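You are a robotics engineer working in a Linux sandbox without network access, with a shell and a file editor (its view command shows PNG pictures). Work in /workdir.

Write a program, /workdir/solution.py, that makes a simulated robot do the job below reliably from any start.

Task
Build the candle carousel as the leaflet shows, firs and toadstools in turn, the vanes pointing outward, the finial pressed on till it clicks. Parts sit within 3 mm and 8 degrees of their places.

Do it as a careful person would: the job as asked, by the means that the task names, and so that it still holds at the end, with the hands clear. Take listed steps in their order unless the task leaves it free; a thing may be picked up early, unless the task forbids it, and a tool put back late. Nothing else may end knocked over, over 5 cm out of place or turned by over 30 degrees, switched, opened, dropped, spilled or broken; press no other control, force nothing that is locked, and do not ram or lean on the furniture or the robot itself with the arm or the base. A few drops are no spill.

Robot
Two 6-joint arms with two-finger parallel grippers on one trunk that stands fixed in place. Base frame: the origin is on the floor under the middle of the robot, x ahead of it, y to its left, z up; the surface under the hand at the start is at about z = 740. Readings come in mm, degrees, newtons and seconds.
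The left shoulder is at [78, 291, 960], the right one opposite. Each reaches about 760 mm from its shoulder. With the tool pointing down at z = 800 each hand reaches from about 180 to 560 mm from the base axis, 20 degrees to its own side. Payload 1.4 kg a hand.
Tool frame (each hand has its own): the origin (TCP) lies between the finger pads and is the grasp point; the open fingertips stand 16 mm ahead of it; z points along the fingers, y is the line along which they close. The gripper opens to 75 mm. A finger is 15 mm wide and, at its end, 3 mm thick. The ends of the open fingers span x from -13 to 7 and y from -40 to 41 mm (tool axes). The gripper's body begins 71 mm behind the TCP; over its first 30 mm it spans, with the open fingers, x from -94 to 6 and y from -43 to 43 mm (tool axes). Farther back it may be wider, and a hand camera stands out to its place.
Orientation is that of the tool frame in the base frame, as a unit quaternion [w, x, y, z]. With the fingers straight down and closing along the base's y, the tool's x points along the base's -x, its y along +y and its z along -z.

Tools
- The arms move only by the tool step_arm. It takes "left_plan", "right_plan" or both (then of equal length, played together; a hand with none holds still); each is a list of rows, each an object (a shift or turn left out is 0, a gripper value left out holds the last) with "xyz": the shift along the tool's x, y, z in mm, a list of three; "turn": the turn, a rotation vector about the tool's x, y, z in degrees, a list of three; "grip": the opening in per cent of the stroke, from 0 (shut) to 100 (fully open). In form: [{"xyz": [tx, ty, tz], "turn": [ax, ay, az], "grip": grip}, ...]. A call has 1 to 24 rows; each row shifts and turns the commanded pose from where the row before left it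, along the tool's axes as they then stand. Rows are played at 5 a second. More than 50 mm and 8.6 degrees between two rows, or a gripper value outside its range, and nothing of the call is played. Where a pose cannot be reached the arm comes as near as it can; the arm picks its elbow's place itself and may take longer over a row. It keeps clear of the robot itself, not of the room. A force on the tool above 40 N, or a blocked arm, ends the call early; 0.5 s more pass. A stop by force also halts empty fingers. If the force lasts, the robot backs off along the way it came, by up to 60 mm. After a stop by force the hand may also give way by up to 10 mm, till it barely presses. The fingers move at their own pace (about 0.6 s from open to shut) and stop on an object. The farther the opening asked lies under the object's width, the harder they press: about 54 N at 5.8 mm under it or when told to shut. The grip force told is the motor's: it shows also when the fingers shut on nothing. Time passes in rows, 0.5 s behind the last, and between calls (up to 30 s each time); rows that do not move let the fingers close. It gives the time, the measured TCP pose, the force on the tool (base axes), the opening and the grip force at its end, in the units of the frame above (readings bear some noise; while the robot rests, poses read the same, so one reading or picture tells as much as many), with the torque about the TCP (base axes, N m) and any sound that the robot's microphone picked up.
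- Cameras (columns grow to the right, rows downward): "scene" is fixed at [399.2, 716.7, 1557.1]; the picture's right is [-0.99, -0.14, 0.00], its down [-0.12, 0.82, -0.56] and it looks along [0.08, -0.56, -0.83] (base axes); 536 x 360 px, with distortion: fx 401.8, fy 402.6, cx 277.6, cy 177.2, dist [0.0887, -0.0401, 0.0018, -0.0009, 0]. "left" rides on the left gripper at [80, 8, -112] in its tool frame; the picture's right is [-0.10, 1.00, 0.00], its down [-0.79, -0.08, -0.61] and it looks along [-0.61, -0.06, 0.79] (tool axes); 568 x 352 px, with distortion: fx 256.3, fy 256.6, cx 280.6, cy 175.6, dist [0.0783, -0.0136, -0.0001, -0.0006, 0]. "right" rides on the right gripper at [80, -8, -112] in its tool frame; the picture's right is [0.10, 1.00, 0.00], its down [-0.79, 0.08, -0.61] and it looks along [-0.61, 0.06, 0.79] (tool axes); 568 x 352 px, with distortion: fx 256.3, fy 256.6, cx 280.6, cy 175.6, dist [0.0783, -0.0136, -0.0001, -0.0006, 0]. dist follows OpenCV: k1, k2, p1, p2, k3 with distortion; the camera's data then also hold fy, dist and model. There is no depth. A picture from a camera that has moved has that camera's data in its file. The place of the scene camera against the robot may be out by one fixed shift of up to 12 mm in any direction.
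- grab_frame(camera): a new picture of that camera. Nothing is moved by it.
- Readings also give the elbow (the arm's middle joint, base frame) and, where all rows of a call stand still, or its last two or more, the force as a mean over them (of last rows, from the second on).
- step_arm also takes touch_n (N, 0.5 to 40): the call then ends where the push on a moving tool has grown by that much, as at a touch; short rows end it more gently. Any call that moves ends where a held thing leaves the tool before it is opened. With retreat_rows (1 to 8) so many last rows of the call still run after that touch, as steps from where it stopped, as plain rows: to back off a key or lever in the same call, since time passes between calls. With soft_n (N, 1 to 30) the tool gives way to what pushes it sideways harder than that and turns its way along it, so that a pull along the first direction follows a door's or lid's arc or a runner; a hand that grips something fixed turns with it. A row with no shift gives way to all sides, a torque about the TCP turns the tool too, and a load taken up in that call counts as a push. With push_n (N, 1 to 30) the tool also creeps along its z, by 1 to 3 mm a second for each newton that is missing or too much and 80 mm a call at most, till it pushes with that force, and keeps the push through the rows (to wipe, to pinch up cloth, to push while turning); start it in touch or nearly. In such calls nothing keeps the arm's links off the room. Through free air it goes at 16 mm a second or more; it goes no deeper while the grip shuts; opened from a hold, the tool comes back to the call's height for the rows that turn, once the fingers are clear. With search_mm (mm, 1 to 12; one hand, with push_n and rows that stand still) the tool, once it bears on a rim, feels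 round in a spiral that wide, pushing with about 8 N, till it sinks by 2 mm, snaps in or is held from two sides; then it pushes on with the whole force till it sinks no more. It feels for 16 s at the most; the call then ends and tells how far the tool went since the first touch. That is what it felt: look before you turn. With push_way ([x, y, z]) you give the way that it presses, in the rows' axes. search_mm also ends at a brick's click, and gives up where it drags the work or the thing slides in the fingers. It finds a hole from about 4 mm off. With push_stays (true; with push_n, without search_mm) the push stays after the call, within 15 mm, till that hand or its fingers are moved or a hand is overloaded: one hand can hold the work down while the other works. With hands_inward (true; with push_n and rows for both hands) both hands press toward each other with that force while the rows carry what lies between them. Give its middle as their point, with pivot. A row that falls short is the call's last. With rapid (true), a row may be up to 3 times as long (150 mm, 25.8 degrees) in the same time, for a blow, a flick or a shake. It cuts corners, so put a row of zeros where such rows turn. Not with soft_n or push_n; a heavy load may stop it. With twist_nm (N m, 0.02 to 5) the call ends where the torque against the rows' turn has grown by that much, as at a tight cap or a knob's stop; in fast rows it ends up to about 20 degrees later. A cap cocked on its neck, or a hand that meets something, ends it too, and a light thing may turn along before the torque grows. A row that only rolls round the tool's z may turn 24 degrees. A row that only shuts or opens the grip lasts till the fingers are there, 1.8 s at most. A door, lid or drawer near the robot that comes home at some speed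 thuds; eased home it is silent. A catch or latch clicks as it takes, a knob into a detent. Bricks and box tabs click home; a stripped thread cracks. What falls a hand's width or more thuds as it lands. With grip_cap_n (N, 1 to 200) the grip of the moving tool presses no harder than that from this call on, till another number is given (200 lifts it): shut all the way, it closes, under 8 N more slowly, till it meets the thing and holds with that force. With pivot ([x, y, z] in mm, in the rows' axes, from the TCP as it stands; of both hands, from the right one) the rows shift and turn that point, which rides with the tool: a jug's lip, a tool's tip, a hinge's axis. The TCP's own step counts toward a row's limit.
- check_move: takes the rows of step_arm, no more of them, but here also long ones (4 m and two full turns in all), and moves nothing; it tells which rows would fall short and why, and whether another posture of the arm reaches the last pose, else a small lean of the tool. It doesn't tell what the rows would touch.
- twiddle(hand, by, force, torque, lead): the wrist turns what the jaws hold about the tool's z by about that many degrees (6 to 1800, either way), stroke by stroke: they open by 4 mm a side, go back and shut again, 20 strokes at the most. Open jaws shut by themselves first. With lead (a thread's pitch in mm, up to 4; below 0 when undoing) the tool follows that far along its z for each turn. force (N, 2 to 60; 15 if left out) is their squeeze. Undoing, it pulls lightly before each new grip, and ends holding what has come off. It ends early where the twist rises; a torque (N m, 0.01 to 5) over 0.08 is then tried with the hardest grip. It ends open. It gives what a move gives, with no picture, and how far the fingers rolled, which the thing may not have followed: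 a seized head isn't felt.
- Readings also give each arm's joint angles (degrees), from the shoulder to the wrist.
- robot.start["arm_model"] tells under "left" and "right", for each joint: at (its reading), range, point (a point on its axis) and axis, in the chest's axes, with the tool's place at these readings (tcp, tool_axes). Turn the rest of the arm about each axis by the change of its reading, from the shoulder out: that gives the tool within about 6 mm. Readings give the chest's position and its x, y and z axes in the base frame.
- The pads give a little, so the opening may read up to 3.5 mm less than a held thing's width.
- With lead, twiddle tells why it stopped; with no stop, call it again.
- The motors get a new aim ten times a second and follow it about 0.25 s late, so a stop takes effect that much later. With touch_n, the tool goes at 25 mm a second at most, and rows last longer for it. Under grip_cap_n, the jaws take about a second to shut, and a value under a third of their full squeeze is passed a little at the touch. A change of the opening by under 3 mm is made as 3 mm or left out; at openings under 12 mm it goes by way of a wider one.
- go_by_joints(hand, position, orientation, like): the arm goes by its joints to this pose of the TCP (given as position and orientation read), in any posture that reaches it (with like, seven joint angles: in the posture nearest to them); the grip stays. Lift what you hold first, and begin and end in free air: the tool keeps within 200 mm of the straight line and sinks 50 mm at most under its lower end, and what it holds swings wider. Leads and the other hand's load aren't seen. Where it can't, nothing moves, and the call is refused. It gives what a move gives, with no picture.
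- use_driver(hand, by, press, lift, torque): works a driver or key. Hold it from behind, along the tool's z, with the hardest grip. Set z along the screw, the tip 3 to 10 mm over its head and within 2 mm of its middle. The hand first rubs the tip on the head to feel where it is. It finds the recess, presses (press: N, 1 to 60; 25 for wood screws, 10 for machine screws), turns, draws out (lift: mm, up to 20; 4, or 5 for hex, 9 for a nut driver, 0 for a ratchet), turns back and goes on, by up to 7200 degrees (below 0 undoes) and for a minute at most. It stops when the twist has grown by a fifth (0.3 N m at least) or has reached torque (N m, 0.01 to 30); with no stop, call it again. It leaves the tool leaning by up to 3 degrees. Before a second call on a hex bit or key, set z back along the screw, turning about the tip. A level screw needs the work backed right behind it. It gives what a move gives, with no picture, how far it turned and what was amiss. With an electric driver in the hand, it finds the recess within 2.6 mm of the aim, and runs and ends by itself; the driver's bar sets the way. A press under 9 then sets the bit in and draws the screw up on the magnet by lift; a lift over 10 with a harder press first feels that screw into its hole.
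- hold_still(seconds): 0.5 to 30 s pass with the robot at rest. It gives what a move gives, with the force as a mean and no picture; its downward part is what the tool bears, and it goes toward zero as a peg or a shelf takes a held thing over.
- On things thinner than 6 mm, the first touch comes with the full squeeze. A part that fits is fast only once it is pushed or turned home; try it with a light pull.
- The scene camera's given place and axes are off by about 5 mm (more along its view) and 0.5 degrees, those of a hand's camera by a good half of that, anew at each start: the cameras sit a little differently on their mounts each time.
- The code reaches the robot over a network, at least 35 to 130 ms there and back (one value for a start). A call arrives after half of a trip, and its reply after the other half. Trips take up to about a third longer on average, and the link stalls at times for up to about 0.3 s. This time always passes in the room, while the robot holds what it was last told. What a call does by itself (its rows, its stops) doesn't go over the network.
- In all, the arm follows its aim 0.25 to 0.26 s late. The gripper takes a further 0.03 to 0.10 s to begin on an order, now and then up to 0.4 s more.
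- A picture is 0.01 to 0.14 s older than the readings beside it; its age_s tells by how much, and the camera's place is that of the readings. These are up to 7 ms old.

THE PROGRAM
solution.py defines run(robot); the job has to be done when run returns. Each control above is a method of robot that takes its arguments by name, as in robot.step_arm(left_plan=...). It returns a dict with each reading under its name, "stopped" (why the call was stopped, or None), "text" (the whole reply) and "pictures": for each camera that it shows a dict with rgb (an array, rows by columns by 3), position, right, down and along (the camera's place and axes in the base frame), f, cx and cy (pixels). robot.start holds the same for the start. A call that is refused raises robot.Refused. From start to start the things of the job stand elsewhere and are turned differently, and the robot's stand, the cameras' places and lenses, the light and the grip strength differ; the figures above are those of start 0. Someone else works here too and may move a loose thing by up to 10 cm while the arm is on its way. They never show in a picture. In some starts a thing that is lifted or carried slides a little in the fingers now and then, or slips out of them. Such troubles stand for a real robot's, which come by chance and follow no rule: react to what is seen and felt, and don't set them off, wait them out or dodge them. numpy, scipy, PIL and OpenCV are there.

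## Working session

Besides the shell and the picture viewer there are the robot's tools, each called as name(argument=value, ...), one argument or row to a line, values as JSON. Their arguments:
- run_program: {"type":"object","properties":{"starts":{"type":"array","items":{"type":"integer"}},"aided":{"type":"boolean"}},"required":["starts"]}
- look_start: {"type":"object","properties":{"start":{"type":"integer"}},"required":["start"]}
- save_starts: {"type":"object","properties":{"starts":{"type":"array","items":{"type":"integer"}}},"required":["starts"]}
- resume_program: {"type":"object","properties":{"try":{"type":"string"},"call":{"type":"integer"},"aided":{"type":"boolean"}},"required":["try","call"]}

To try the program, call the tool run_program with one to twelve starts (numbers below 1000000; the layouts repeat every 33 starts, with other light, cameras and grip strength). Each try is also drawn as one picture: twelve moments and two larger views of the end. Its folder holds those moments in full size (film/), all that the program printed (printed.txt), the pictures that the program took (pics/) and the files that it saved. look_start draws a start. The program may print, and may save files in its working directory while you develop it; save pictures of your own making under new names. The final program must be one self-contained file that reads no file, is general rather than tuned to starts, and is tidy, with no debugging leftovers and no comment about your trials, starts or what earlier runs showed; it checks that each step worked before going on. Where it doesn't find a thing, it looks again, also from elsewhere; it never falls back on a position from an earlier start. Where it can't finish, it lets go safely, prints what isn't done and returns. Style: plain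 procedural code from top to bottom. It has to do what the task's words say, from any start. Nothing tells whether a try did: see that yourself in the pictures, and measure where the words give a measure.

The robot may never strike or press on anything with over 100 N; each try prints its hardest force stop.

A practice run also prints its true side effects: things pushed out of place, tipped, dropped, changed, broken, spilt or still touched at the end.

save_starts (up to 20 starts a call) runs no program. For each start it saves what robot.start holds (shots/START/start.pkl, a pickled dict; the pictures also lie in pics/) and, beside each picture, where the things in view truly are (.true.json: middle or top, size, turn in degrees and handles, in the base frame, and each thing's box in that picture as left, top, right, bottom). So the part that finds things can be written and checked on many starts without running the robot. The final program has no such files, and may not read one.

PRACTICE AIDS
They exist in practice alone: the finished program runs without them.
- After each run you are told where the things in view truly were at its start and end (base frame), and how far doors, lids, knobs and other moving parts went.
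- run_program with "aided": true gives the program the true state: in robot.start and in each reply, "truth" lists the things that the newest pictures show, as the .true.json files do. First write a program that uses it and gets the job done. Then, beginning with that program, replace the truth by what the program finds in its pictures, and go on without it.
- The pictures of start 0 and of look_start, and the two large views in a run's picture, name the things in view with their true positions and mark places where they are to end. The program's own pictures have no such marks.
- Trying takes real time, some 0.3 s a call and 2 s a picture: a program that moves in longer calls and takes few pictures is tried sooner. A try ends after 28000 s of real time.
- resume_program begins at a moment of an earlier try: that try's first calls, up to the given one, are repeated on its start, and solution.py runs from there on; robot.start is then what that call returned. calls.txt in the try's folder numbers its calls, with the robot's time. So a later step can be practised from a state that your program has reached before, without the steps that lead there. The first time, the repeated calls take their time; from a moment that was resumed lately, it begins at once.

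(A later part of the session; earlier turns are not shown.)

View /workdir/v/a.png

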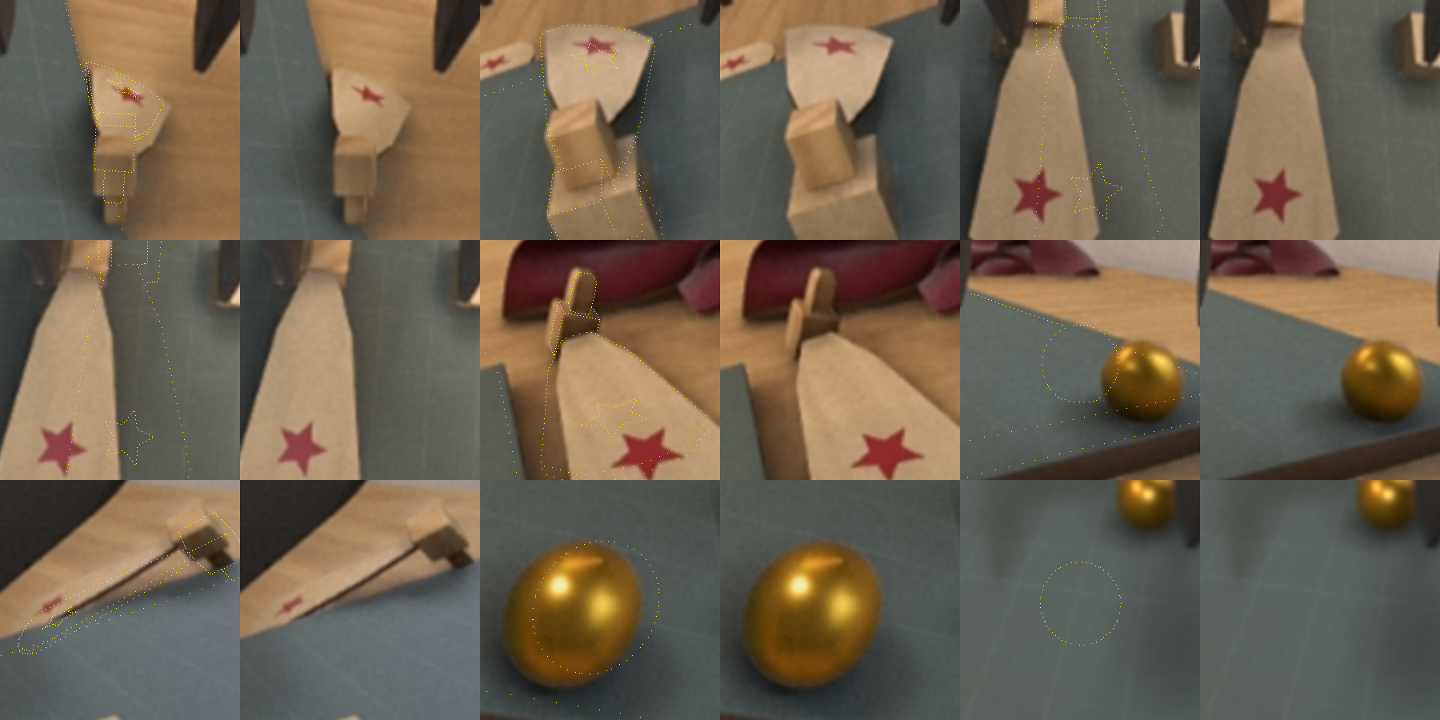

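```bash
cd /workdir && ls && wc -l src/*.py lib.py && cat build.sh sm.sh ll.sh pp.sh && cat src/f_look.py
```

```text
__pycache__
ba.py
ba27.pkl
bg
build.sh
cal27.pkl
cal27.py
cams10.pkl
cams27.pkl
cams27b.pkl
ck16.pkl
crop.py
cs.py
dev.py
ds
ds.py
e.py
e1.py
e2.py
e3.py
e4.py
e5.py
ex.py
exp.py
geo.json
geo0.json
harness.py
holes.pkl
kin.py
lg.py
lib.py
ll.sh
mk.py
mont.py
o1.txt
o2.txt
old
pics
pp.sh
runs
shots
sm.sh
solution.py
src
start0
sub.py
t.py
t10.py
t11.py
t12.py
t13.py
t2.py
t3.py
t4.py
t5.py
t6.py
t7.py
t8.py
t9.py
td.py
th.py
thv.py
tk.py
tp.py
tq.py
tr.py
tr2.py
tv.py
tv2.py
v
vane_views.pkl
vis.py
   233 src/a_base.py
   120 src/b_models.py
   184 src/c_vision.py
   107 src/d_arm.py
   332 src/e_move.py
   243 src/f_look.py
   364 src/g_find.py
   340 src/h_plan.py
   337 src/i_track.py
   453 src/j_steps.py
   161 src/k_run.py
  2874 lib.py
  5748 total
#!/bin/bash
cat /workdir/src/[a-z]_*.py > /workdir/lib.py
#!/bin/bash
# ./sm.sh RUN : one summary per start of a batch
for d in /workdir/runs/$1_start*; do echo "== $(basename $d) $(grep -- ' -- ' $d/log.txt | tail -1) $(grep END $d/log.txt)"; grep -E "SETBACK|CRASH|Error|STOP| turn |survey" $d/log.txt | cut -c1-${W:-130} | head -${N:-14}; done
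#!/bin/bash
# ./ll.sh START [from_call [to_call]] : the newest log of a start without the quiet lines
d=$(ls -d /workdir/runs/*_start$1 | tail -1); grep -v '^\.' $d/log.txt | awk -v a=${2:-0} -v b=${3:-99999} '{n=$1+0} ($1 !~ /^[0-9]+$/) || (n>=a && n<=b)' | cut -c1-${W:-200}
#!/bin/bash
# ./pp.sh START pattern... : montage of debug pictures
d=$(ls -d /workdir/runs/*_start$1 | tail -1); shift; f=""; for p in "$@"; do f="$f $(ls $d/dbg*$p*.png)"; done; echo $f | sed "s#$d/##g"; python3 /workdir/mont.py /workdir/v/a.png 1 ${SC:-0.8} $f


# ---------------------------------------------------------------- looking

def ramp(value, low, high):
    return np.clip((value - low) / (high - low), 0, 1)


def colour_maps(view):
    """How much each pixel looks like each material, from 0 to 255. The mat's colour serves as the neutral grey."""
    r, g, b = cv2.split(np.log(view.image + 4) - np.float32(np.median(view.hand.greys, 0)))
    red = ramp(r - 2 * g + b, 0.08, 0.3) * ramp(r - g, 0.15, 0.35)
    green, gold = ramp(2 * g - r - b, 0.12, 0.35) * (1 - ramp(r - g, 0.05, 0.22)), ramp(g - b, 0.4, 0.75)
    warm, plain, anything = ramp(r - b, 0.08, 0.25), (1 - red) * (1 - green), np.ones_like(r)
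    pale = plain * (1 - ramp(r - b, 0.22, 0.38))
    maps = (warm * plain * (1 - ramp(g - b, 0.5, 0.9)), plain * (1 - warm), red, green,
            plain * (1 - ramp(g - b, 0.1, 0.3)), gold, anything, anything, pale, pale * ramp(g - np.median(g[g > 3.5]), 0, 0.2))
    return np.uint8(255 * np.array(maps))


def mat_colours(job, view):
    """A list with the logarithm of the mat's colour in a view; it is empty where too little of the mat shows."""
    points = block(np.arange(-200, 110, 14), np.arange(-390, 391, 14), 0)
    seen = apply(inv(world(view.camera)), points)
    uv = project(view, seen)
    good = in_picture(view, uv) & (seen[:, 2] > 50)
    good[good] = in_sight(eye(view), points[good], [*view.blockers, job.kit])
    if good.sum() < 100:
        return []
    logs = np.log(sample(view.image, uv[good][None])[0] + 4)
    return [np.median(logs - logs.mean(1, keepdims=True), 0)]


def take_picture(job, hand):
    picture = job.robot.grab_frame(camera=hand.name)['pictures'][hand.name]
    tool, second = hand.tool, other(job, hand)
    return Bag(hand=hand, tool=tool, camera=node(hand.mount, tool), rgb=picture['rgb'], likeness=None, ridges=None, marks=[],
               image=cv2.GaussianBlur(picture['rgb'].astype(np.float32), (0, 0), 0.6),
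               size=np.array(picture['rgb'].shape[1::-1]), focal=np.array([picture['f'], picture.get('fy', picture['f'])]),
               centre=np.array([picture['cx'], picture['cy']]), distortion=np.array(picture.get('dist', np.zeros(5))),
               blockers=[*gripper_nodes(hand, tool, 1.2, BODY), *gripper_nodes(second, second.tool, 3.5), job.stand])


def fit_mount(hand, views):
    """Finds where the camera sits on the gripper from the outlines of the fingers."""
    tool = node(np.eye(4))
    camera = node(hand.mount, tool)
    pairs = []
    for view in views:
        fingers = [node(finger.T, tool, finger.shape) for finger in view.blockers[:2]]
        pairs += [(Bag(**{**vars(view), 'camera': camera, 'blockers': fingers, 'likeness': None}), f) for f in fingers]
    fit(pairs, [loose(camera, spread(3, 0.15))], [], (8, 5, 3, 2, 1.5))
    hand.mount = camera.T


def mat_pattern(cell):
    """The kit as seen from above: 1 for wood, -1 for the mat and 0 where either may be."""
    x, y = np.meshgrid(np.arange(-330, 331, cell), np.arange(-330, 331, cell))
    pattern = np.where((x > MAT_X[0]) & (x < MAT_X[1]) & (abs(y) < 260), -1, 0)
    wood = cKDTree(KIT.skin[KIT.skin[:, 2] > 3, :2]).query(np.dstack([x, y]), distance_upper_bound=cell)[0] < cell
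    return np.where(wood, 2, pattern).astype(np.float32)


def mask_of(view, bodies, width=7):
    mask = np.zeros(view.rgb.shape[:2], np.uint8)
    for body in bodies:
        to_camera = inv(world(view.camera)) @ world(body)
        for solid in body.shape.solids:
            points = apply(to_camera, solid)
            if (points[:, 2] > 5).all():
                cv2.fillConvexPoly(mask, cv2.convexHull(project(view, points).round().astype(np.int32)), 1)
    return cv2.dilate(mask, np.ones((width, width), np.uint8)) > 0


def search_kit(hand, view, cell=6):
    """Finds the kit anywhere in a view, and sets the arm's origin and the view's tool pose by it."""
    red, _, blue = np.moveaxis(view.image, 2, 0)
    warmth = (red - blue) / (red + blue + 20)
    usable = ~mask_of(view, view.blockers[:3]) & (red + blue > 50)
    level = cv2.threshold(np.uint8(np.clip(warmth[usable], -0.2, 0.25) * 500 + 110), 0, 1, cv2.THRESH_OTSU)[0]
    woody = np.clip((warmth * 500 + 110 - level) / 25, -1, 1).astype(np.float32) * usable
    pattern = mat_pattern(cell)
    half = len(pattern) // 2
    xs, ys = np.arange(-100, 1150, cell), np.arange(-700, 800, cell)
    ground = np.dstack([*np.meshgrid(xs, ys), np.full((len(ys), len(xs)), 760)])
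    best = (-np.inf,)
    for tilt in np.transpose(grid((-4, 0, 4), (-4, 0, 4))):
        tool = nudged(hand.foot @ links(hand.q)[-1], np.r_[0, 0, 0, tilt, 0])
        points = apply(inv(tool @ hand.mount), ground)
        uv = project(view, points)
        plan = sample(woody, uv) * (in_picture(view, uv) & (points[..., 2] > 50))
        for yaw in range(-39, 40, 3):
            turned = cv2.warpAffine(pattern, cv2.getRotationMatrix2D((half, half), -yaw, 1), pattern.shape)
            _, score, _, (i, j) = cv2.minMaxLoc(cv2.matchTemplate(plan.astype(np.float32), turned, cv2.TM_CCORR))
            best = max(best, (score, tool, at(xs[i + half], ys[j + half], 749) @ spin(yaw)), key=lambda b: b[0])
    hand.origin, view.tool.T = inv(best[2]) @ hand.foot, inv(best[2]) @ best[1]


def place_stand(job):
    """Places the robot's stand by where the hands truly are when they read a pose in front of it."""
    known = [hand for hand in job.hands if hand.sightings]
    read = np.array([at(300, 250 * hand.side, 880) @ pointing(0, 10) for hand in known])
    true = np.array([tool_pose(hand, solve_joints(inv(hand.foot) @ pose)) for hand, pose in zip(known, read)])
    ahead = np.cross(true[0, :3, 3] - true[1, :3, 3], UP) if len(known) == 2 else known[0].origin[:3, 0]
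    heading = spin(np.degrees(np.arctan2(ahead[1], ahead[0])))
    job.stand.T = frame(true[:, :3, 3].mean(0)) @ heading @ frame(-read[:, :3, 3].mean(0))


def scene(job):
    return [job.kit, *job.parts]


def look(job, hand):
    """Takes a picture and finds from the kit in it where the camera truly was."""
    view = take_picture(job, hand)
    if hand.sightings:
        slopes = error_slopes(hand, hand.q[None])[1][0]
        doubt = slopes @ hand.doubt @ slopes.T + 2 * UNEXPLAINED
    else:
        fit_mount(hand, [view])
        view.camera.T = hand.mount
        search_kit(hand, view)
        doubt = spread(20, 3)
    view.likeness = colour_maps(view)
    prior, fits = view.tool.T, []
    for widening in (1, 6):
        view.tool.T = prior
        unknown = loose(view.tool, widening * doubt)
        widths = [w for w in (18, 12, 8, 5, 3) if w < 7.5 * np.sqrt(widening * np.trace(doubt[3:, 3:]))] + [2, 1.2]
        marks = [part for part in job.parts if part.steady or widening > 1 and all(part is not h.held for h in job.hands)]
        lines, weight = fit([(view, body) for body in (job.kit, *marks)], [unknown], scene(job), widths)
        match, count = agreement(lines)
        fits.append(Bag(match=match * (count > 80), count=count, T=view.tool.T, weight=weight, news=weight - unknown.weight))
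        if match > 0.58 and count > 300:
            break
    best = max(fits, key=lambda fit: (fit.match - 0.3) * np.sqrt(fit.count))
    view.found = best.match > 0.45
    view.tool.T, view.doubt = (best.T, np.linalg.inv(best.weight)) if view.found else (prior, 3 * doubt)
    DEBUG('look', hand.name, [(round(f.match, 2), f.count) for f in fits], offset(prior, view.tool.T), quiet=view.found)  #DEV
    if view.found:
        learn_errors(hand, best.T, best.news)
        place_stand(job)
    if view.found and len(hand.greys) < 12:
        hand.greys += mat_colours(job, view)
    return view


def pointing(heading, pitch, roll=0):
    """The tool's orientation: straight down, pitched forward, and headed so far to the left."""
    return spin(heading) @ spin(180 - np.asarray(pitch, float), Y) @ spin(roll)


def view_poses(hand, target, near, far, count=14000):
    """Many poses in reach from which the camera sees a target clear of its own fingers, and what it then sees."""
    heading, pitch, roll, distance, ahead, across = RANDOM.uniform(
        (-180, -10, -12, near, -0.75, -0.75), (180, 72, 12, far, -0.28, 0.75), (count, 6)).T
    tools = pointing(heading, pitch, roll)
    ways = np.einsum('nij,nj->ni', tools[:, :3, :3], unit(np.c_[ahead, across, np.ones(count)]))
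    tools[:, :3, 3] = target - distance[:, None] * ways - apply(tools, hand.mount[:3, 3])
    q = joints_for(hand, tools)
    good = (joint_room(q) > 2) & ((ahead > -0.42) | (abs(across) > 0.3 + hand.gap / 170))
    good[good] = own_room(q[good]) > 15
    base = apply(inv(tools[good] @ hand.mount), ring(90, 8, BASE_TOP))
    return Bag(q=q[good], ways=ways[good], distance=distance[good], across=abs(across[good]), tools=tools[good],
               base_hidden=(abs(base[..., :2]) > base[..., 2:] * (1.05, 0.65)).any(-1).mean(-1))


def go_and_look(job, hand, poses, cost, points, ignore=(), partner=(0,)):
    """Looks from the cheapest of the poses that is free, can be reached and has the points in sight, or gives None."""
    second = other(job, hand)
    bodies = [job.kit, job.stand, *[part for part in job.parts if part not in ignore],
              *gripper_nodes(second, second.tool, 3)]
    ranks = np.unique(np.geomspace(1, len(cost) + 1, 900).astype(int))[:-1] - 1
    goals = (poses.q[k] for k in np.argsort(cost)[ranks]
             if in_sight(apply(poses.tools[k], hand.mount[:3, 3]), points, bodies).mean() >= 0.7)
    return look(job, hand) if visit(job, hand, goals, partner) else None


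def find_kit(job, hand):
    """Looks over the table from up high until the kit is found."""
    for heading, pitch in ((-25, 20), (-10, 30), (-40, 25), (-25, 8)):
        pose = at(320, 190 * hand.side, 1000) @ pointing(heading * hand.side, pitch)
        follow(job, hand, [solve_joints(inv(hand.foot) @ pose)])
        view = look(job, hand)
        if view.found:
            return [view]
    raise Setback(f'the {hand.name} camera does not find the kit')


def look_at(job, hand, target, swing, near):
    """A slanting view of a place, from so many degrees round from the hand's shoulder, or None."""
    poses = view_poses(hand, target, near, near + 90)
    wanted = apply(spin(swing * hand.side), unit((target - hand.origin[:3, 3]) * (1, 1, 0))) * 0.6 - 0.8 * UP
    cost = angle(poses.ways, wanted) + 0.15 * poses.distance + 30 * poses.across + 99 * (poses.tools[:, 2, 3] < 200)
    there = [part for part in job.parts if norm((world(part)[:3, 3] - target)[:2]) < 90]
    return go_and_look(job, hand, poses, cost, target + ring(30, 6, 35), there)


def look_round(job, place, hand=None):
    """Views of a place, and of the table under it, from several sides."""
    hand = hand or min(job.hands, key=lambda hand: norm(hand.origin[:3, 3] - place) + 999 * bool(hand.held))
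    rest(job, other(job, hand))
    target = np.r_[place[:2], min(0.6 * place[2], 100)]
    views = [look_at(job, hand, target, swing + RANDOM.uniform(-15, 15), 290) for swing in (-70, -25, 25, 70)]
    return [view for view in views if view is not None and view.found]


def look_from(job, hand, part, point, way):
    """A near view of a point of a part, from as nearly the given direction as can be, or None."""
    poses = view_poses(hand, point, 170, 240)
    cost = angle(poses.ways, -way) + 0.2 * poses.distance + 20 * poses.across
    return go_and_look(job, hand, poses, cost, point + ring(4, 4) + 30 * way, [part])


def look_at_part(job, hand, part):
    """A list with a view in which nothing hides a part, if there is one."""
    rest(job, other(job, hand))
    middle = apply(world(part), part.shape.middle)
    poses = view_poses(hand, middle, 200, 340)
    cost = 0.2 * poses.distance + 30 * poses.across + 0.5 * abs(angle(poses.ways, -UP) - 55) + 25 * poses.base_hidden
    view = go_and_look(job, hand, poses, cost, middle + np.r_[ring(6, 4, -8), ring(6, 4, 8)], [part])
    return [view] if view is not None and view.found else []


SURVEY = np.array([(-20, 100, -10), (90, 120, 20), (90, 350, -15), (-40, 370, 25), (-150, 240, 45), (-200, 380, 70),
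                   (-170, 120, 10), (-170, 350, -30), (0, 420, -50), (-60, 230, -45), (-200, 200, -80), (-225, 20, 20)])


def survey(job, hand, scatter):
    """Views that cover this hand's half of the table from several sides."""
    views = [look_at(job, hand, np.array([x, y * hand.side, 0]), swing, 325)
             for x, y, swing in SURVEY + scatter * RANDOM.normal(size=SURVEY.shape)]
    rest(job, hand)
    return [view for view in views if view is not None and view.found]


def new_job(robot):
    job = Bag(robot=robot, kit=node(np.eye(4), shape=KIT), parts=[], last_seen=None, surveys=0, setbacks=0, early_picks=0,
              rightings=0, clicked=False, unsure=False, stand=node(at(-480, -70, -749), shape=STAND, doubt=6),
              leaflet=leaflet_on(block(170, (-380, 380), TABLE_Z), X),
              hands=[new_hand(robot.start, 'left', 1), new_hand(robot.start, 'right', -1)])
    record(job, robot.start)
    return job
```

```bash
cd /workdir && cat src/j_steps.py
```

```text
# ---------------------------------------------------------------- taking, passing and setting the parts

def reach_for(job, hand, part, grasp, measure):
    """Brings the open fingers round a part from just before it, and again while they end too far off.

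    A first run ends short of the part, to learn how far the arm falls off its aim.
    """
    aim_off, blocked = np.zeros(6), 0
    for short, gain in ((24, 0.8), (0, 0.9), (0, 0.7), (0, 0.6), (0, 0)):
        goal = world(part) @ grasp @ at(0, 0, -short)
        path = run_up(hand, goal, (short / 2 - 33) * goal[:3, 2], 3) + aim_off
        if not (follow(job, hand, path[:1], 12) and play(job, hand, path)):
            raise Setback(f'the {hand.name} hand was stopped on its way to the {part.kind}')
        measure()
        goal = world(part) @ grasp @ at(0, 0, -short)
        miss = apply(inv(goal), tool_pose(hand)[:3, 3])
        DEBUG('reach', miss, quiet=True)  #DEV
        blocked += not short and miss[2] < -6
        if not short and (abs(miss) < (1.6, 2.2, 1.8)).all() or blocked > 1:
            break
        held_back = 0 if short else min(miss[2] + 3, 0)
        aim_off += gain * np.nan_to_num(joints_for(hand, goal @ at(0, 0, held_back)) - hand.q)
    DEBUG('reached', part.kind, gain, miss)  #DEV
    if norm(miss) > 5:
        back_off(job, hand)
        raise Setback(f'the {hand.name} hand does not get round the {part.kind}')


def back_off(job, hand):
    for distance in (BACK_OFF, 30, 18):
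        if glide(job, hand, tool_pose(hand) @ at(0, 0, -distance), 5):
            return


def close_on(job, hand, part, grasp, width):
    """Shuts the fingers on a part, which then rides with the hand."""
    set_grip(job, hand, 0)
    pose = inv(tool_pose(hand)) @ world(part)
    part.T, part.parent = frame(-Y * apply(pose @ grasp, (0, 0, 0))) @ pose, hand.tool
    hand.held, hand.width, hand.setbacks, part.studied = part, width, 0, False


def open_and_leave(job, hand, width):
    """Opens the fingers a little and draws them back."""
    set_grip(job, hand, width + RELEASE)
    back_off(job, hand)


def draw_up(job, hand, height):
    """Lifts the held part, with a tremble that frees a peg from its hole. Lets go of one that stays stuck."""
    part, start = hand.held, tool_pose(hand)
    for tremble in (2.5, 4, 4):
        for share, slack in ((1, 4), (0.8, 4), (0.65, 4), (1, 30)):
            rise = share * height + start[2, 3] - tool_pose(hand)[2, 3]
            if glide(job, hand, at(0, 0, rise) @ tool_pose(hand), 2.5, tremble, slack):
                break
        view = look(job, hand)
        DEBUG('lift', height, tool_pose(hand)[:3, 3] - start[:3, 3], hand.force, quiet=tool_pose(hand)[2, 3] - start[2, 3] > height - 8)  #DEV
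        if tool_pose(hand)[2, 3] - start[2, 3] > max(0.6 * height, height - 14):
            return view
        play(job, hand, [hand.q])
    forget(job, part)
    open_and_leave(job, hand, hand.width + 3)
    raise Setback(f'the {part.kind} does not come up')


def roomiest_gap(job, hand, tool, part, least):
    """The opening that keeps the fingers the farthest from all things on their way to or from a part.

    Nothing else may come between them.
    """
    around = surroundings(job, hand, partner=())
    others = apply(inv(tool), surroundings(job, hand, [part], partner=())[0].tree.data)
    widest = 2 * abs(others[between_pads(others, 0), 1]).min(initial=37.5)

    def merit(gap):
        points, needs = gripper_points(gap)
        points = apply(tool @ frame(np.outer((0, 12, 24, 36), -UP)), points)
        return 4 * room(around, points, needs, 4).min() + around[0].tree.query(points[:, needs < 5])[0].min() - gap / 50

    return max(np.minimum(least + np.arange(0, 21, 4), max(widest, least)), key=merit)


def let_go(job, hand, part, width):
    """Opens the fingers as far as there is room, and draws them back from a part."""
    gap = roomiest_gap(job, hand, tool_pose(hand), part, width + RELEASE)
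    DEBUG('let_go', round(gap - width), quiet=True)  #DEV
    set_grip(job, hand, gap)
    back_off(job, hand)


def take(job, pick):
    hand, part = pick.hand, pick.part

    def measure(doubt=0.5, widths=(3, 1.5)):
        view = look(job, hand)
        lines = fit_together(job, [view], [], [loose(part, spread(doubt, 2 * doubt), part.shape.middle)], widths)
        return view, agreement(lines)

    rest(job, other(job, hand))
    set_grip(job, hand, roomiest_gap(job, hand, world(part) @ pick.T, part, pick.width + OPENING))
    travel(job, hand, joints_for(hand, world(part) @ pick.T @ at(0, 0, -BACK_OFF)))
    before = part.T  #DEV
    view, (match, count) = measure(1.2, (7, 5, 3, 1.5))
    DEBUG('before', part.kind, round(match, 2), count, view.found, offset(before, part.T, part.shape.middle))  #DEV
    if match < 0.33 and count > 15:
        PICTURE('gone', [view], apply(part.T, part.shape.middle), [part])  #DEV
        forget(job, part)
    notice_moves(job, view)
    if part not in job.parts:
        raise Setback(f'the {part.kind} is not where it was')
    reach_for(job, hand, part, pick.T, measure)
    close_on(job, hand, part, pick.T, pick.width)
    excess = hand.gap + SQUEEZE - pick.width
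    if hand.gap < EMPTY or excess > 3.5 or excess < -1.6 and pick.number is not None:
        DEBUG('gap', hand.gap, pick.width)  #DEV
        forget(job, part)
        open_and_leave(job, hand, max(pick.width, hand.gap) + 3)
        raise Setback(f'the fingers did not close well on the {part.kind}')
    middle = apply(world(part), part.shape.middle)
    view = draw_up(job, hand, 178 - middle[2] if part.kind in ('beam', 'hub') and norm(middle[:2]) < 12 else 35)
    check_hold(job, hand, [view])
    PICTURE('took', [view], apply(world(part), part.shape.middle), [part], 90)  #DEV


def fingers_apart(giver, tool, width):
    """How far a hand's fingers are from those of another that is shut to a width at a tool pose."""
    ours, theirs = (np.concatenate([apply(pose, FINGERS[side].skin + side * gap / 2 * Y) for side in (-1, 1)])
                    for pose, gap in ((world(giver.tool), giver.gap), (tool, width)))
    return cKDTree(ours).query(theirs)[0].min()


def hand_over(job, giver, swap):
    taker, part = other(job, giver), giver.held
    planned = fingers_apart(giver, world(part) @ swap.T, swap.width)

    def measure():
        meet_views(job, giver, both_views(job))
        if fingers_apart(giver, world(part) @ swap.T, swap.width) < np.clip(planned - 3, 0.5, 2.5):
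            back_off(job, taker)
            raise Setback(f'the {part.kind} has slid in the {giver.name} hand')

    part.studied = False
    rest(job, taker)
    set_grip(job, taker, swap.width + OPENING)
    travel(job, giver, joints_for(giver, swap.tool))
    travel(job, taker, joints_for(taker, world(part) @ swap.T @ at(0, 0, -BACK_OFF)))
    measure()
    reach_for(job, taker, part, swap.T, measure)
    PICTURE('swap', both_views(job), apply(world(part), part.shape.middle), [part], 70)  #DEV
    set_grip(job, taker, 0)
    DEBUG('swap', round(fingers_apart(giver, world(taker.tool), swap.width), 1), swap.width, taker.gap)  #DEV
    if abs(taker.gap + SQUEEZE - swap.width) > 4 or taker.gap < EMPTY:
        open_and_leave(job, taker, max(swap.width, taker.gap) + 4)
        raise Setback(f'the {taker.name} hand did not get the {part.kind}')
    close_on(job, taker, part, swap.T, swap.width)
    giver.held = None
    open_and_leave(job, giver, giver.width + 3)
    meet_views(job, taker, both_views(job))
    rest(job, giver)
    taker.fix = np.eye(4)


def lay_down(job, hand):
    """Puts the held part on a free bit of the mat, well away from the carousel and as nearly at rest as the hand can."""
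    rest(job, other(job, hand))
    part, around = hand.held, surroundings(job, hand)
    x, y, *attitude = RANDOM.uniform((-190, -380, -120, -15, -20), (90, 380, 120, 55, 20), (12000, 5)).T
    tools = frame(np.c_[x, y, 0 * x]) @ pointing(*attitude)
    tools[:, 2, 3] += 2 - ground_gap(part.shape, tools @ part.T)
    tools = tools[joint_room(joints_for(hand, tools)) > 4]
    middles, size = apply(tools @ part.T, part.shape.middle), min(part.shape.radius, 40)
    crowding = np.maximum(0, size + 35 - around[0].tree.query(middles)[0])
    wishes = (3 * middles[:, 2] + 1.5 * crowding + 0.3 * np.maximum(0, 190 - norm(middles[:, :2]))
              + np.maximum(0, abs(middles[:, :2] + (80, 0)) - (95, 355)).sum(1))
    best = np.argsort(wishes)[:300]
    for lift in (0, 6, 15):
        lifted = at(0, 0, lift) @ tools[best]
        costs = wishes[best] + pose_costs(hand, lifted[:, None], np.full(len(best), hand.width + RELEASE), around,
                                          40, 0, load_points(hand))[:, 0]
        if np.isfinite(costs).any():
            DEBUG('lay', part.kind, lift, middles[best[costs.argmin()]], round(costs.min()), crowding[best[costs.argmin()]].round())  #DEV
            travel(job, hand, joints_for(hand, at(0, 0, 40) @ lifted[costs.argmin()]))
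            look(job, hand)
            glide(job, hand, lifted[costs.argmin()], 4)
            forget(job, part)
            open_and_leave(job, hand, hand.width + 3)
            return
    raise Setback(f'there is no room to lay the {part.kind} down')


def height_over(goal, part):
    return world(part)[2, 3] - world(goal)[2, 3]


def observe(job, hand, goal, depth, guides, anew=False):
    """Brings the other camera to watch a goal, and finds the held part and the guides in both cameras' views."""
    mouth = world(goal)[:3, 3] + (depth + 8) * UP
    view = watch(job, other(job, hand), mouth, height_over(goal, hand.held) + 3, anew)
    views = [look(job, hand), view]
    check_hold(job, hand, views)
    follow_wheels(job, views, guides)
    check_hold(job, hand, views, guides)
    PICTURE('over', views, mouth, [hand.held, *guides])  #DEV


def line_up(job, hand, goal, height, guides, tremble):
    """Brings the held part to a height right over its goal: it comes down again and again, aiming off by its last miss."""
    part = hand.held
    mouths = block((-68, 0, 68), 0, 0) if part.kind == 'beam' else np.zeros((1, 3))

    def wanted(rise):
        poses = world(goal) @ SYMMETRY[part.kind]
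        return at(0, 0, rise) @ poses[norm(turn_vector(poses @ inv(world(part)))).argmin()] @ inv(part.T)

    path, blocked = run_up(hand, wanted(height + 3), 9 * UP, tremble), 0
    log = []  #DEV
    for gain in (1, 0.8, 0.5, 0.4, 0.35, 0.3, 0.3):
        if not (follow(job, hand, path[:1], 12) if norm(path[0] - hand.aim) > 4 else True) or not play(job, hand, path):
            raise Setback(f'the {part.kind} was stopped over its place')
        check_hold(job, hand, both_views(job), guides, (0.7, 1))
        miss = apply(world(part), mouths) - apply(wanted(height) @ part.T, mouths)
        log.append(miss[len(miss) // 2].round(1))  #DEV
        aside, above = norm(miss[:, :2]).max(), miss[:, 2].mean()
        if aside < 0.8 and above < 2.5 or aside < 2.5 and above < -5.5:
            break
        blocked = blocked + 1 if above > 6 else 0
        if blocked > 1 and gain < 0.6:
            DEBUG('line_up', *log, hand.aim - hand.q, hand.force)  #DEV
            raise Setback(f'something is in the way of the {part.kind}')
        path += gain * np.nan_to_num(joints_for(hand, wanted(height)) - hand.q)
    DEBUG('line_up', *log)  #DEV


def enter(job, hand, goal, depth, guides, tremble=4.2, enough=1.8):
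    """Gets the held part's peg into its hole, or its hole onto its peg, which it meets so far above its goal."""
    part = hand.held
    for anew in (False, True, False, True):
        line_up(job, hand, goal, depth + 2, guides, tremble)
        for push, rows, wiggle in ((height_over(goal, part) - depth + 5, 2, 0), (1, 4, 2.5), (3, 3, 1.5)):
            sink(job, hand, push, rows, wiggle)
            check_hold(job, hand, both_views(job), guides, (0.7, 1))
            DEBUG('entry', offset(world(goal), world(part))[:3] - depth * UP, hand.force)  #DEV
            inside, aside = depth - height_over(goal, part), norm(offset(world(goal), world(part))[:2])
            if inside > enough + 1.5 * ramp(aside, 1.2, 2.2):
                return
            if wiggle and inside < 1.5:
                break
        glide(job, hand, at(0, 0, 10) @ tool_pose(hand))
        if anew:
            observe(job, hand, goal, depth, guides, anew)
        else:
            follow_wheels(job, both_views(job), guides)
    raise Setback(f'the {part.kind} does not go into its place')


def thread_beam(job, hand, pose, guides):
    """Lowers the beam over the spindle's tip to just above the pillars. Returns its goal on their pins."""
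    turntable, pillars = seated(job, 'turntable')[0], seated(job, 'pillar')
    tip = node(frame(apply(turntable.T, 150 * UP) * (1, 1, 0)) @ pose)
    enter(job, hand, tip, SEATS['beam'].depth, guides, enough=3.5)
    goal = node(frame(np.mean([apply(pillar.T, 118 * UP) for pillar in pillars], 0) * (1, 1, 0)) @ pose)
    glide(job, hand, at(0, 0, 24) @ goal.T @ inv(hand.held.T), 4)
    return goal


def push_home(job, hand, goal, depth, guides):
    """Pushes the held part down, ever harder, until the pictures show it home or the finial has clicked."""
    part = hand.held
    sink(job, hand, height_over(goal, part) + 2, 8, 1.8)
    easy = hand.aim
    for force in PUSHES[part.kind]:
        press(job, hand, easy, force)
        if part.kind == 'finial' and job.clicked:
            DEBUG('clicked', force)  #DEV
            return
        check_hold(job, hand, both_views(job), guides, (0.7, 1))
        DEBUG('pushed', force, offset(world(goal), world(part)), hand.force, job.clicked, hand.q.round())  #DEV
        height, aside = height_over(goal, part), norm(offset(world(goal), world(part))[:2])
        if part.kind != 'finial' and height < 1.3 and aside < 8:
            return
        if aside > 8 or aside > 3 and height > depth / 2:
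            break
    if aside > 8 or height > 3.5 or part.kind == 'finial':
        raise Setback(f'the {part.kind} does not go home')


def is_home(part):
    """Whether a seated part is on its seat."""
    pose = inv(part.seat.T) @ part.T
    turned = norm(turn_vector(pose)) if part.kind in ('vane', 'beam') else angle(pose[:3, 2], UP)
    return norm(apply(pose, SEATS[part.kind].depth * UP / 2) - SEATS[part.kind].depth * UP / 2) < 2.5 and turned < 7.5


def unseat(job, part):
    for rider in riders(job, part):
        forget(job, rider)
    part.T, part.parent, part.seat, part.steady = world(part), None, None, False


def sitting_match(job, part, views):
    """Fits a part, from its seat on, to the views. Returns how well it then matches them."""
    guides, part.T = [part.parent] if part.parent else [], part.seat.T.copy()
    follow_wheels(job, views, [part, *guides])
    others = [body for body in with_riders(job, guides) if body is not part]
    match, count = agreement(fit_together(job, views, others, [loose(part, spread(1.5, 3))], (5, 3, 2, 1.2)), part)
    DEBUG('left', part.kind, round(match, 2), count, offset(part.seat.T, part.T), [offset(np.eye(4), g.T) for g in guides])  #DEV
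    PICTURE('left', views[:2], apply(world(part), SEATS[part.kind].depth * UP), [part, *guides])  #DEV
    return match if count > 15 else SEEN


def examine(job, part):
    """Checks that a part which was let go sits on its seat, in doubt from other sides too. If not, it counts as loose."""
    match = sitting_match(job, part, both_views(job))
    if part.kind == 'finial' and job.clicked:
        return
    if match < SEEN or not is_home(part):
        match = sitting_match(job, part, look_round(job, world(part)[:3, 3]))
    if match < SEEN - 0.06:
        forget(job, part)
        raise Setback(f'the {part.kind} is not on its seat')
    if not is_home(part):
        unseat(job, part)
        raise Setback(f'the {part.kind} does not sit right')
    part.steady = part.kind in ('pillar', 'candle', 'beam')


def set_on(job, hand, seating):
    """Sets the held part on a seat, with the other hand's camera watching, and lets go of it."""
    part, seat = hand.held, seating.seat
    guides = seated(job, *GUIDES.get(part.kind, []))
    set_world(seat, seating.T)
    rest(job, other(job, hand))
    above = joints_for(hand, frame(np.outer(seat.depth + np.array([22, 18, 14]), UP)) @ seating.T @ inv(part.T))
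    travel(job, hand, above[np.minimum(joint_room(above), 0).argmax()])
    observe(job, hand, seat, seat.depth, guides)
    if plan_seating(job, hand, [seat], 1.8).cost == np.inf or norm(offset(seating.T, world(seat))[:3]) > 12:
        raise Setback(f'the {part.kind} has slid, or its seat has turned away')
    goal, depth = seat, seat.depth
    job.clicked &= part.kind != 'finial'
    try:
        if part.kind == 'beam':
            goal, depth = thread_beam(job, hand, seating.T, guides), 12.1
        elif part.kind == 'hub':
            goal = node(frame(apply(guides[0].T, 150 * UP) * (1, 1, 0)) @ seating.T)
        enter(job, hand, goal, depth, guides, 3 if part.kind == 'beam' else 4.2)
        push_home(job, hand, goal, depth, guides)
    except Setback:
        job.unsure, part.studied = True, False
        if hand.held and height_over(seat, part) < seat.depth + 8:
            draw_up(job, hand, seat.depth + 18 - height_over(seat, part))
        raise
    play(job, hand, [hand.q])
    hand.held, part.T, part.parent, part.seat = None, seat.T.copy(), seat.parent, seat
    let_go(job, hand, part, hand.width)
    examine(job, part)


def presence(job, part, views):
    """How well a seated part matches the better ones of some views, and how many samples say so."""
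    pose = part.T
    lines = fit([(view, part) for view in views], [swaying(part)], scene(job))[0]
    part.T = pose
    return agreement(sorted(lines, key=lambda line: line.match.mean())[len(lines) // 3:])


def review(job):
    """Looks at the carousel from all sides, and gives up the parts that are plainly no longer on it."""
    job.unsure, hands = False, [hand for hand in job.hands if not hand.held]
    views = [view for hand in hands for view in look_round(job, 150 * UP, hand)]
    if len(views) < 2:
        return
    follow_wheels(job, views[::len(hands)], seated(job, *WHEELS))
    if seated(job, 'finial'):
        hub = seated(job, 'hub')[0]
        fit_together(job, views, riders(job, hub), [loose(hub, spread(3, 5))], (5, 3, 2, 1.2))
        DEBUG('lean', lean(job))  #DEV
    for part in seated(job, *SEATS):
        match, count = presence(job, part, views) if part in job.parts else (1, np.inf)
        REVIEW.append(f'{part.kind[:3]} {match:.2f}/{count}')  #DEV
        if match < SEEN or count < 25:
            match, count = presence(job, part, views + [view for hand in hands for view in look_at_part(job, hand, part)])
            REVIEW.append(f'>> {match:.2f}/{count}')  #DEV
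        if match < 0.3 and count > 20:
            forget(job, part)
    DEBUG('review', len(views), *[REVIEW.pop(0) for _ in REVIEW[:]])  #DEV
    PICTURE('review', views[::len(hands)], 100 * UP, seated(job, *SEATS), 120)  #DEV
    find_seated(job, views)


def turn_wheel(job, stroke):
    """Turns the turntable or the hub by its axle."""
    hand, wheel, degrees = stroke.hand, stroke.wheel, stroke.degrees
    axle = node(frame(wheel.T[:3, 3]) @ tilt(wheel.T[:3, 2], UP) @ frame(R=wheel.T[:3, :3]), kind=wheel.kind)
    DEBUG('turn', wheel.kind, degrees, hand.name, round(stroke.cost), stroke.T[:3, 3], angle(stroke.T[:3, 2], -UP))  #DEV
    rest(job, other(job, hand))
    set_grip(job, hand, stroke.width + OPENING)
    travel(job, hand, joints_for(hand, axle.T @ stroke.T @ at(0, 0, -BACK_OFF)))
    look(job, hand)
    reach_for(job, hand, axle, stroke.T, lambda: look(job, hand))
    set_grip(job, hand, 0)
    grip = inv(axle.T) @ tool_pose(hand)
    rows = joints_for(hand, axle.T @ spin(np.linspace(0, degrees, int(abs(degrees) / 3) + 2)[1:]) @ grip)
    play(job, hand, shaken(rows, 1, 1) + hand.aim - hand.q)
    wheel.T = wheel.T @ spin(turn_vector(inv(axle.T) @ tool_pose(hand) @ inv(grip))[2])
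    play(job, hand, [hand.q])
    let_go(job, hand, wheel, stroke.width + 3)
    inspect_wheel(job, hand, wheel)


def lean(job):
    """Where the finial's middle is, seen from above."""
    return apply(world(seated(job, 'finial')[0]), BALL * UP) * (1, 1, 0)


def set_upright(job):
    """Rights a carousel that leans, by narrowing the fingers round the finial where it ought to be."""
    job.rightings += 1
    finial, grasps, picks = seated(job, 'finial')[0], GRASPS['finial'], []
    place = node(at(0, 0, world(finial)[2, 3]), kind='finial')
    spins = ROUND[abs(ROUND[:, :3, 1] @ unit(lean(job))) > 0.9]
    for hand in job.hands:
        around = surroundings(job, hand, [finial], partner=())
        costs, best = best_poses(hand, place.T @ spins, grasps, 2 * OPENING, around, 0)
        k = (costs + grasps.cost).argmin()
        picks.append(Bag(cost=costs[k], hand=hand, T=spins[best[k]] @ grasps.T[k], width=grasps.width[k]))
    pick = min(picks, key=lambda pick: pick.cost)
    DEBUG('upright', lean(job), pick.hand.name, round(pick.cost, 1), describe(pick))  #DEV
    if pick.cost == np.inf:
        raise Setback('there is no way to right the carousel')
    job.unsure, hand = True, pick.hand
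    rest(job, other(job, hand))
    set_grip(job, hand, pick.width + 2 * OPENING)
    travel(job, hand, joints_for(hand, place.T @ pick.T @ at(0, 0, -BACK_OFF)))
    look(job, hand)
    reach_for(job, hand, place, pick.T, lambda: look(job, hand))
    set_grip(job, hand, pick.width + 1)
    let_go(job, hand, finial, pick.width + OPENING)
    finial.parent.T = at(0, 0, finial.parent.T[2, 3]) @ tilt(finial.parent.T[:3, 2], UP) @ frame(R=finial.parent.T[:3, :3])


def inspect_wheel(job, hand, wheel):
    """Finds how a wheel stands, from above."""
    target = apply(wheel.T, MARKS[wheel.kind].point)
    poses = view_poses(hand, target, 220, 300)
    cost = angle(poses.ways, -UP) + 0.2 * poses.distance + 20 * poses.across
    view = go_and_look(job, hand, poses, cost, target + ring(30, 6, 8), with_riders(job, [wheel]))
    if view is not None:
        find_spin(job, [view], wheel)
        fit_together(job, [view], with_riders(job, [wheel]))
        PICTURE('wheel', [view], target, with_riders(job, [wheel]), 90)  #DEV
```

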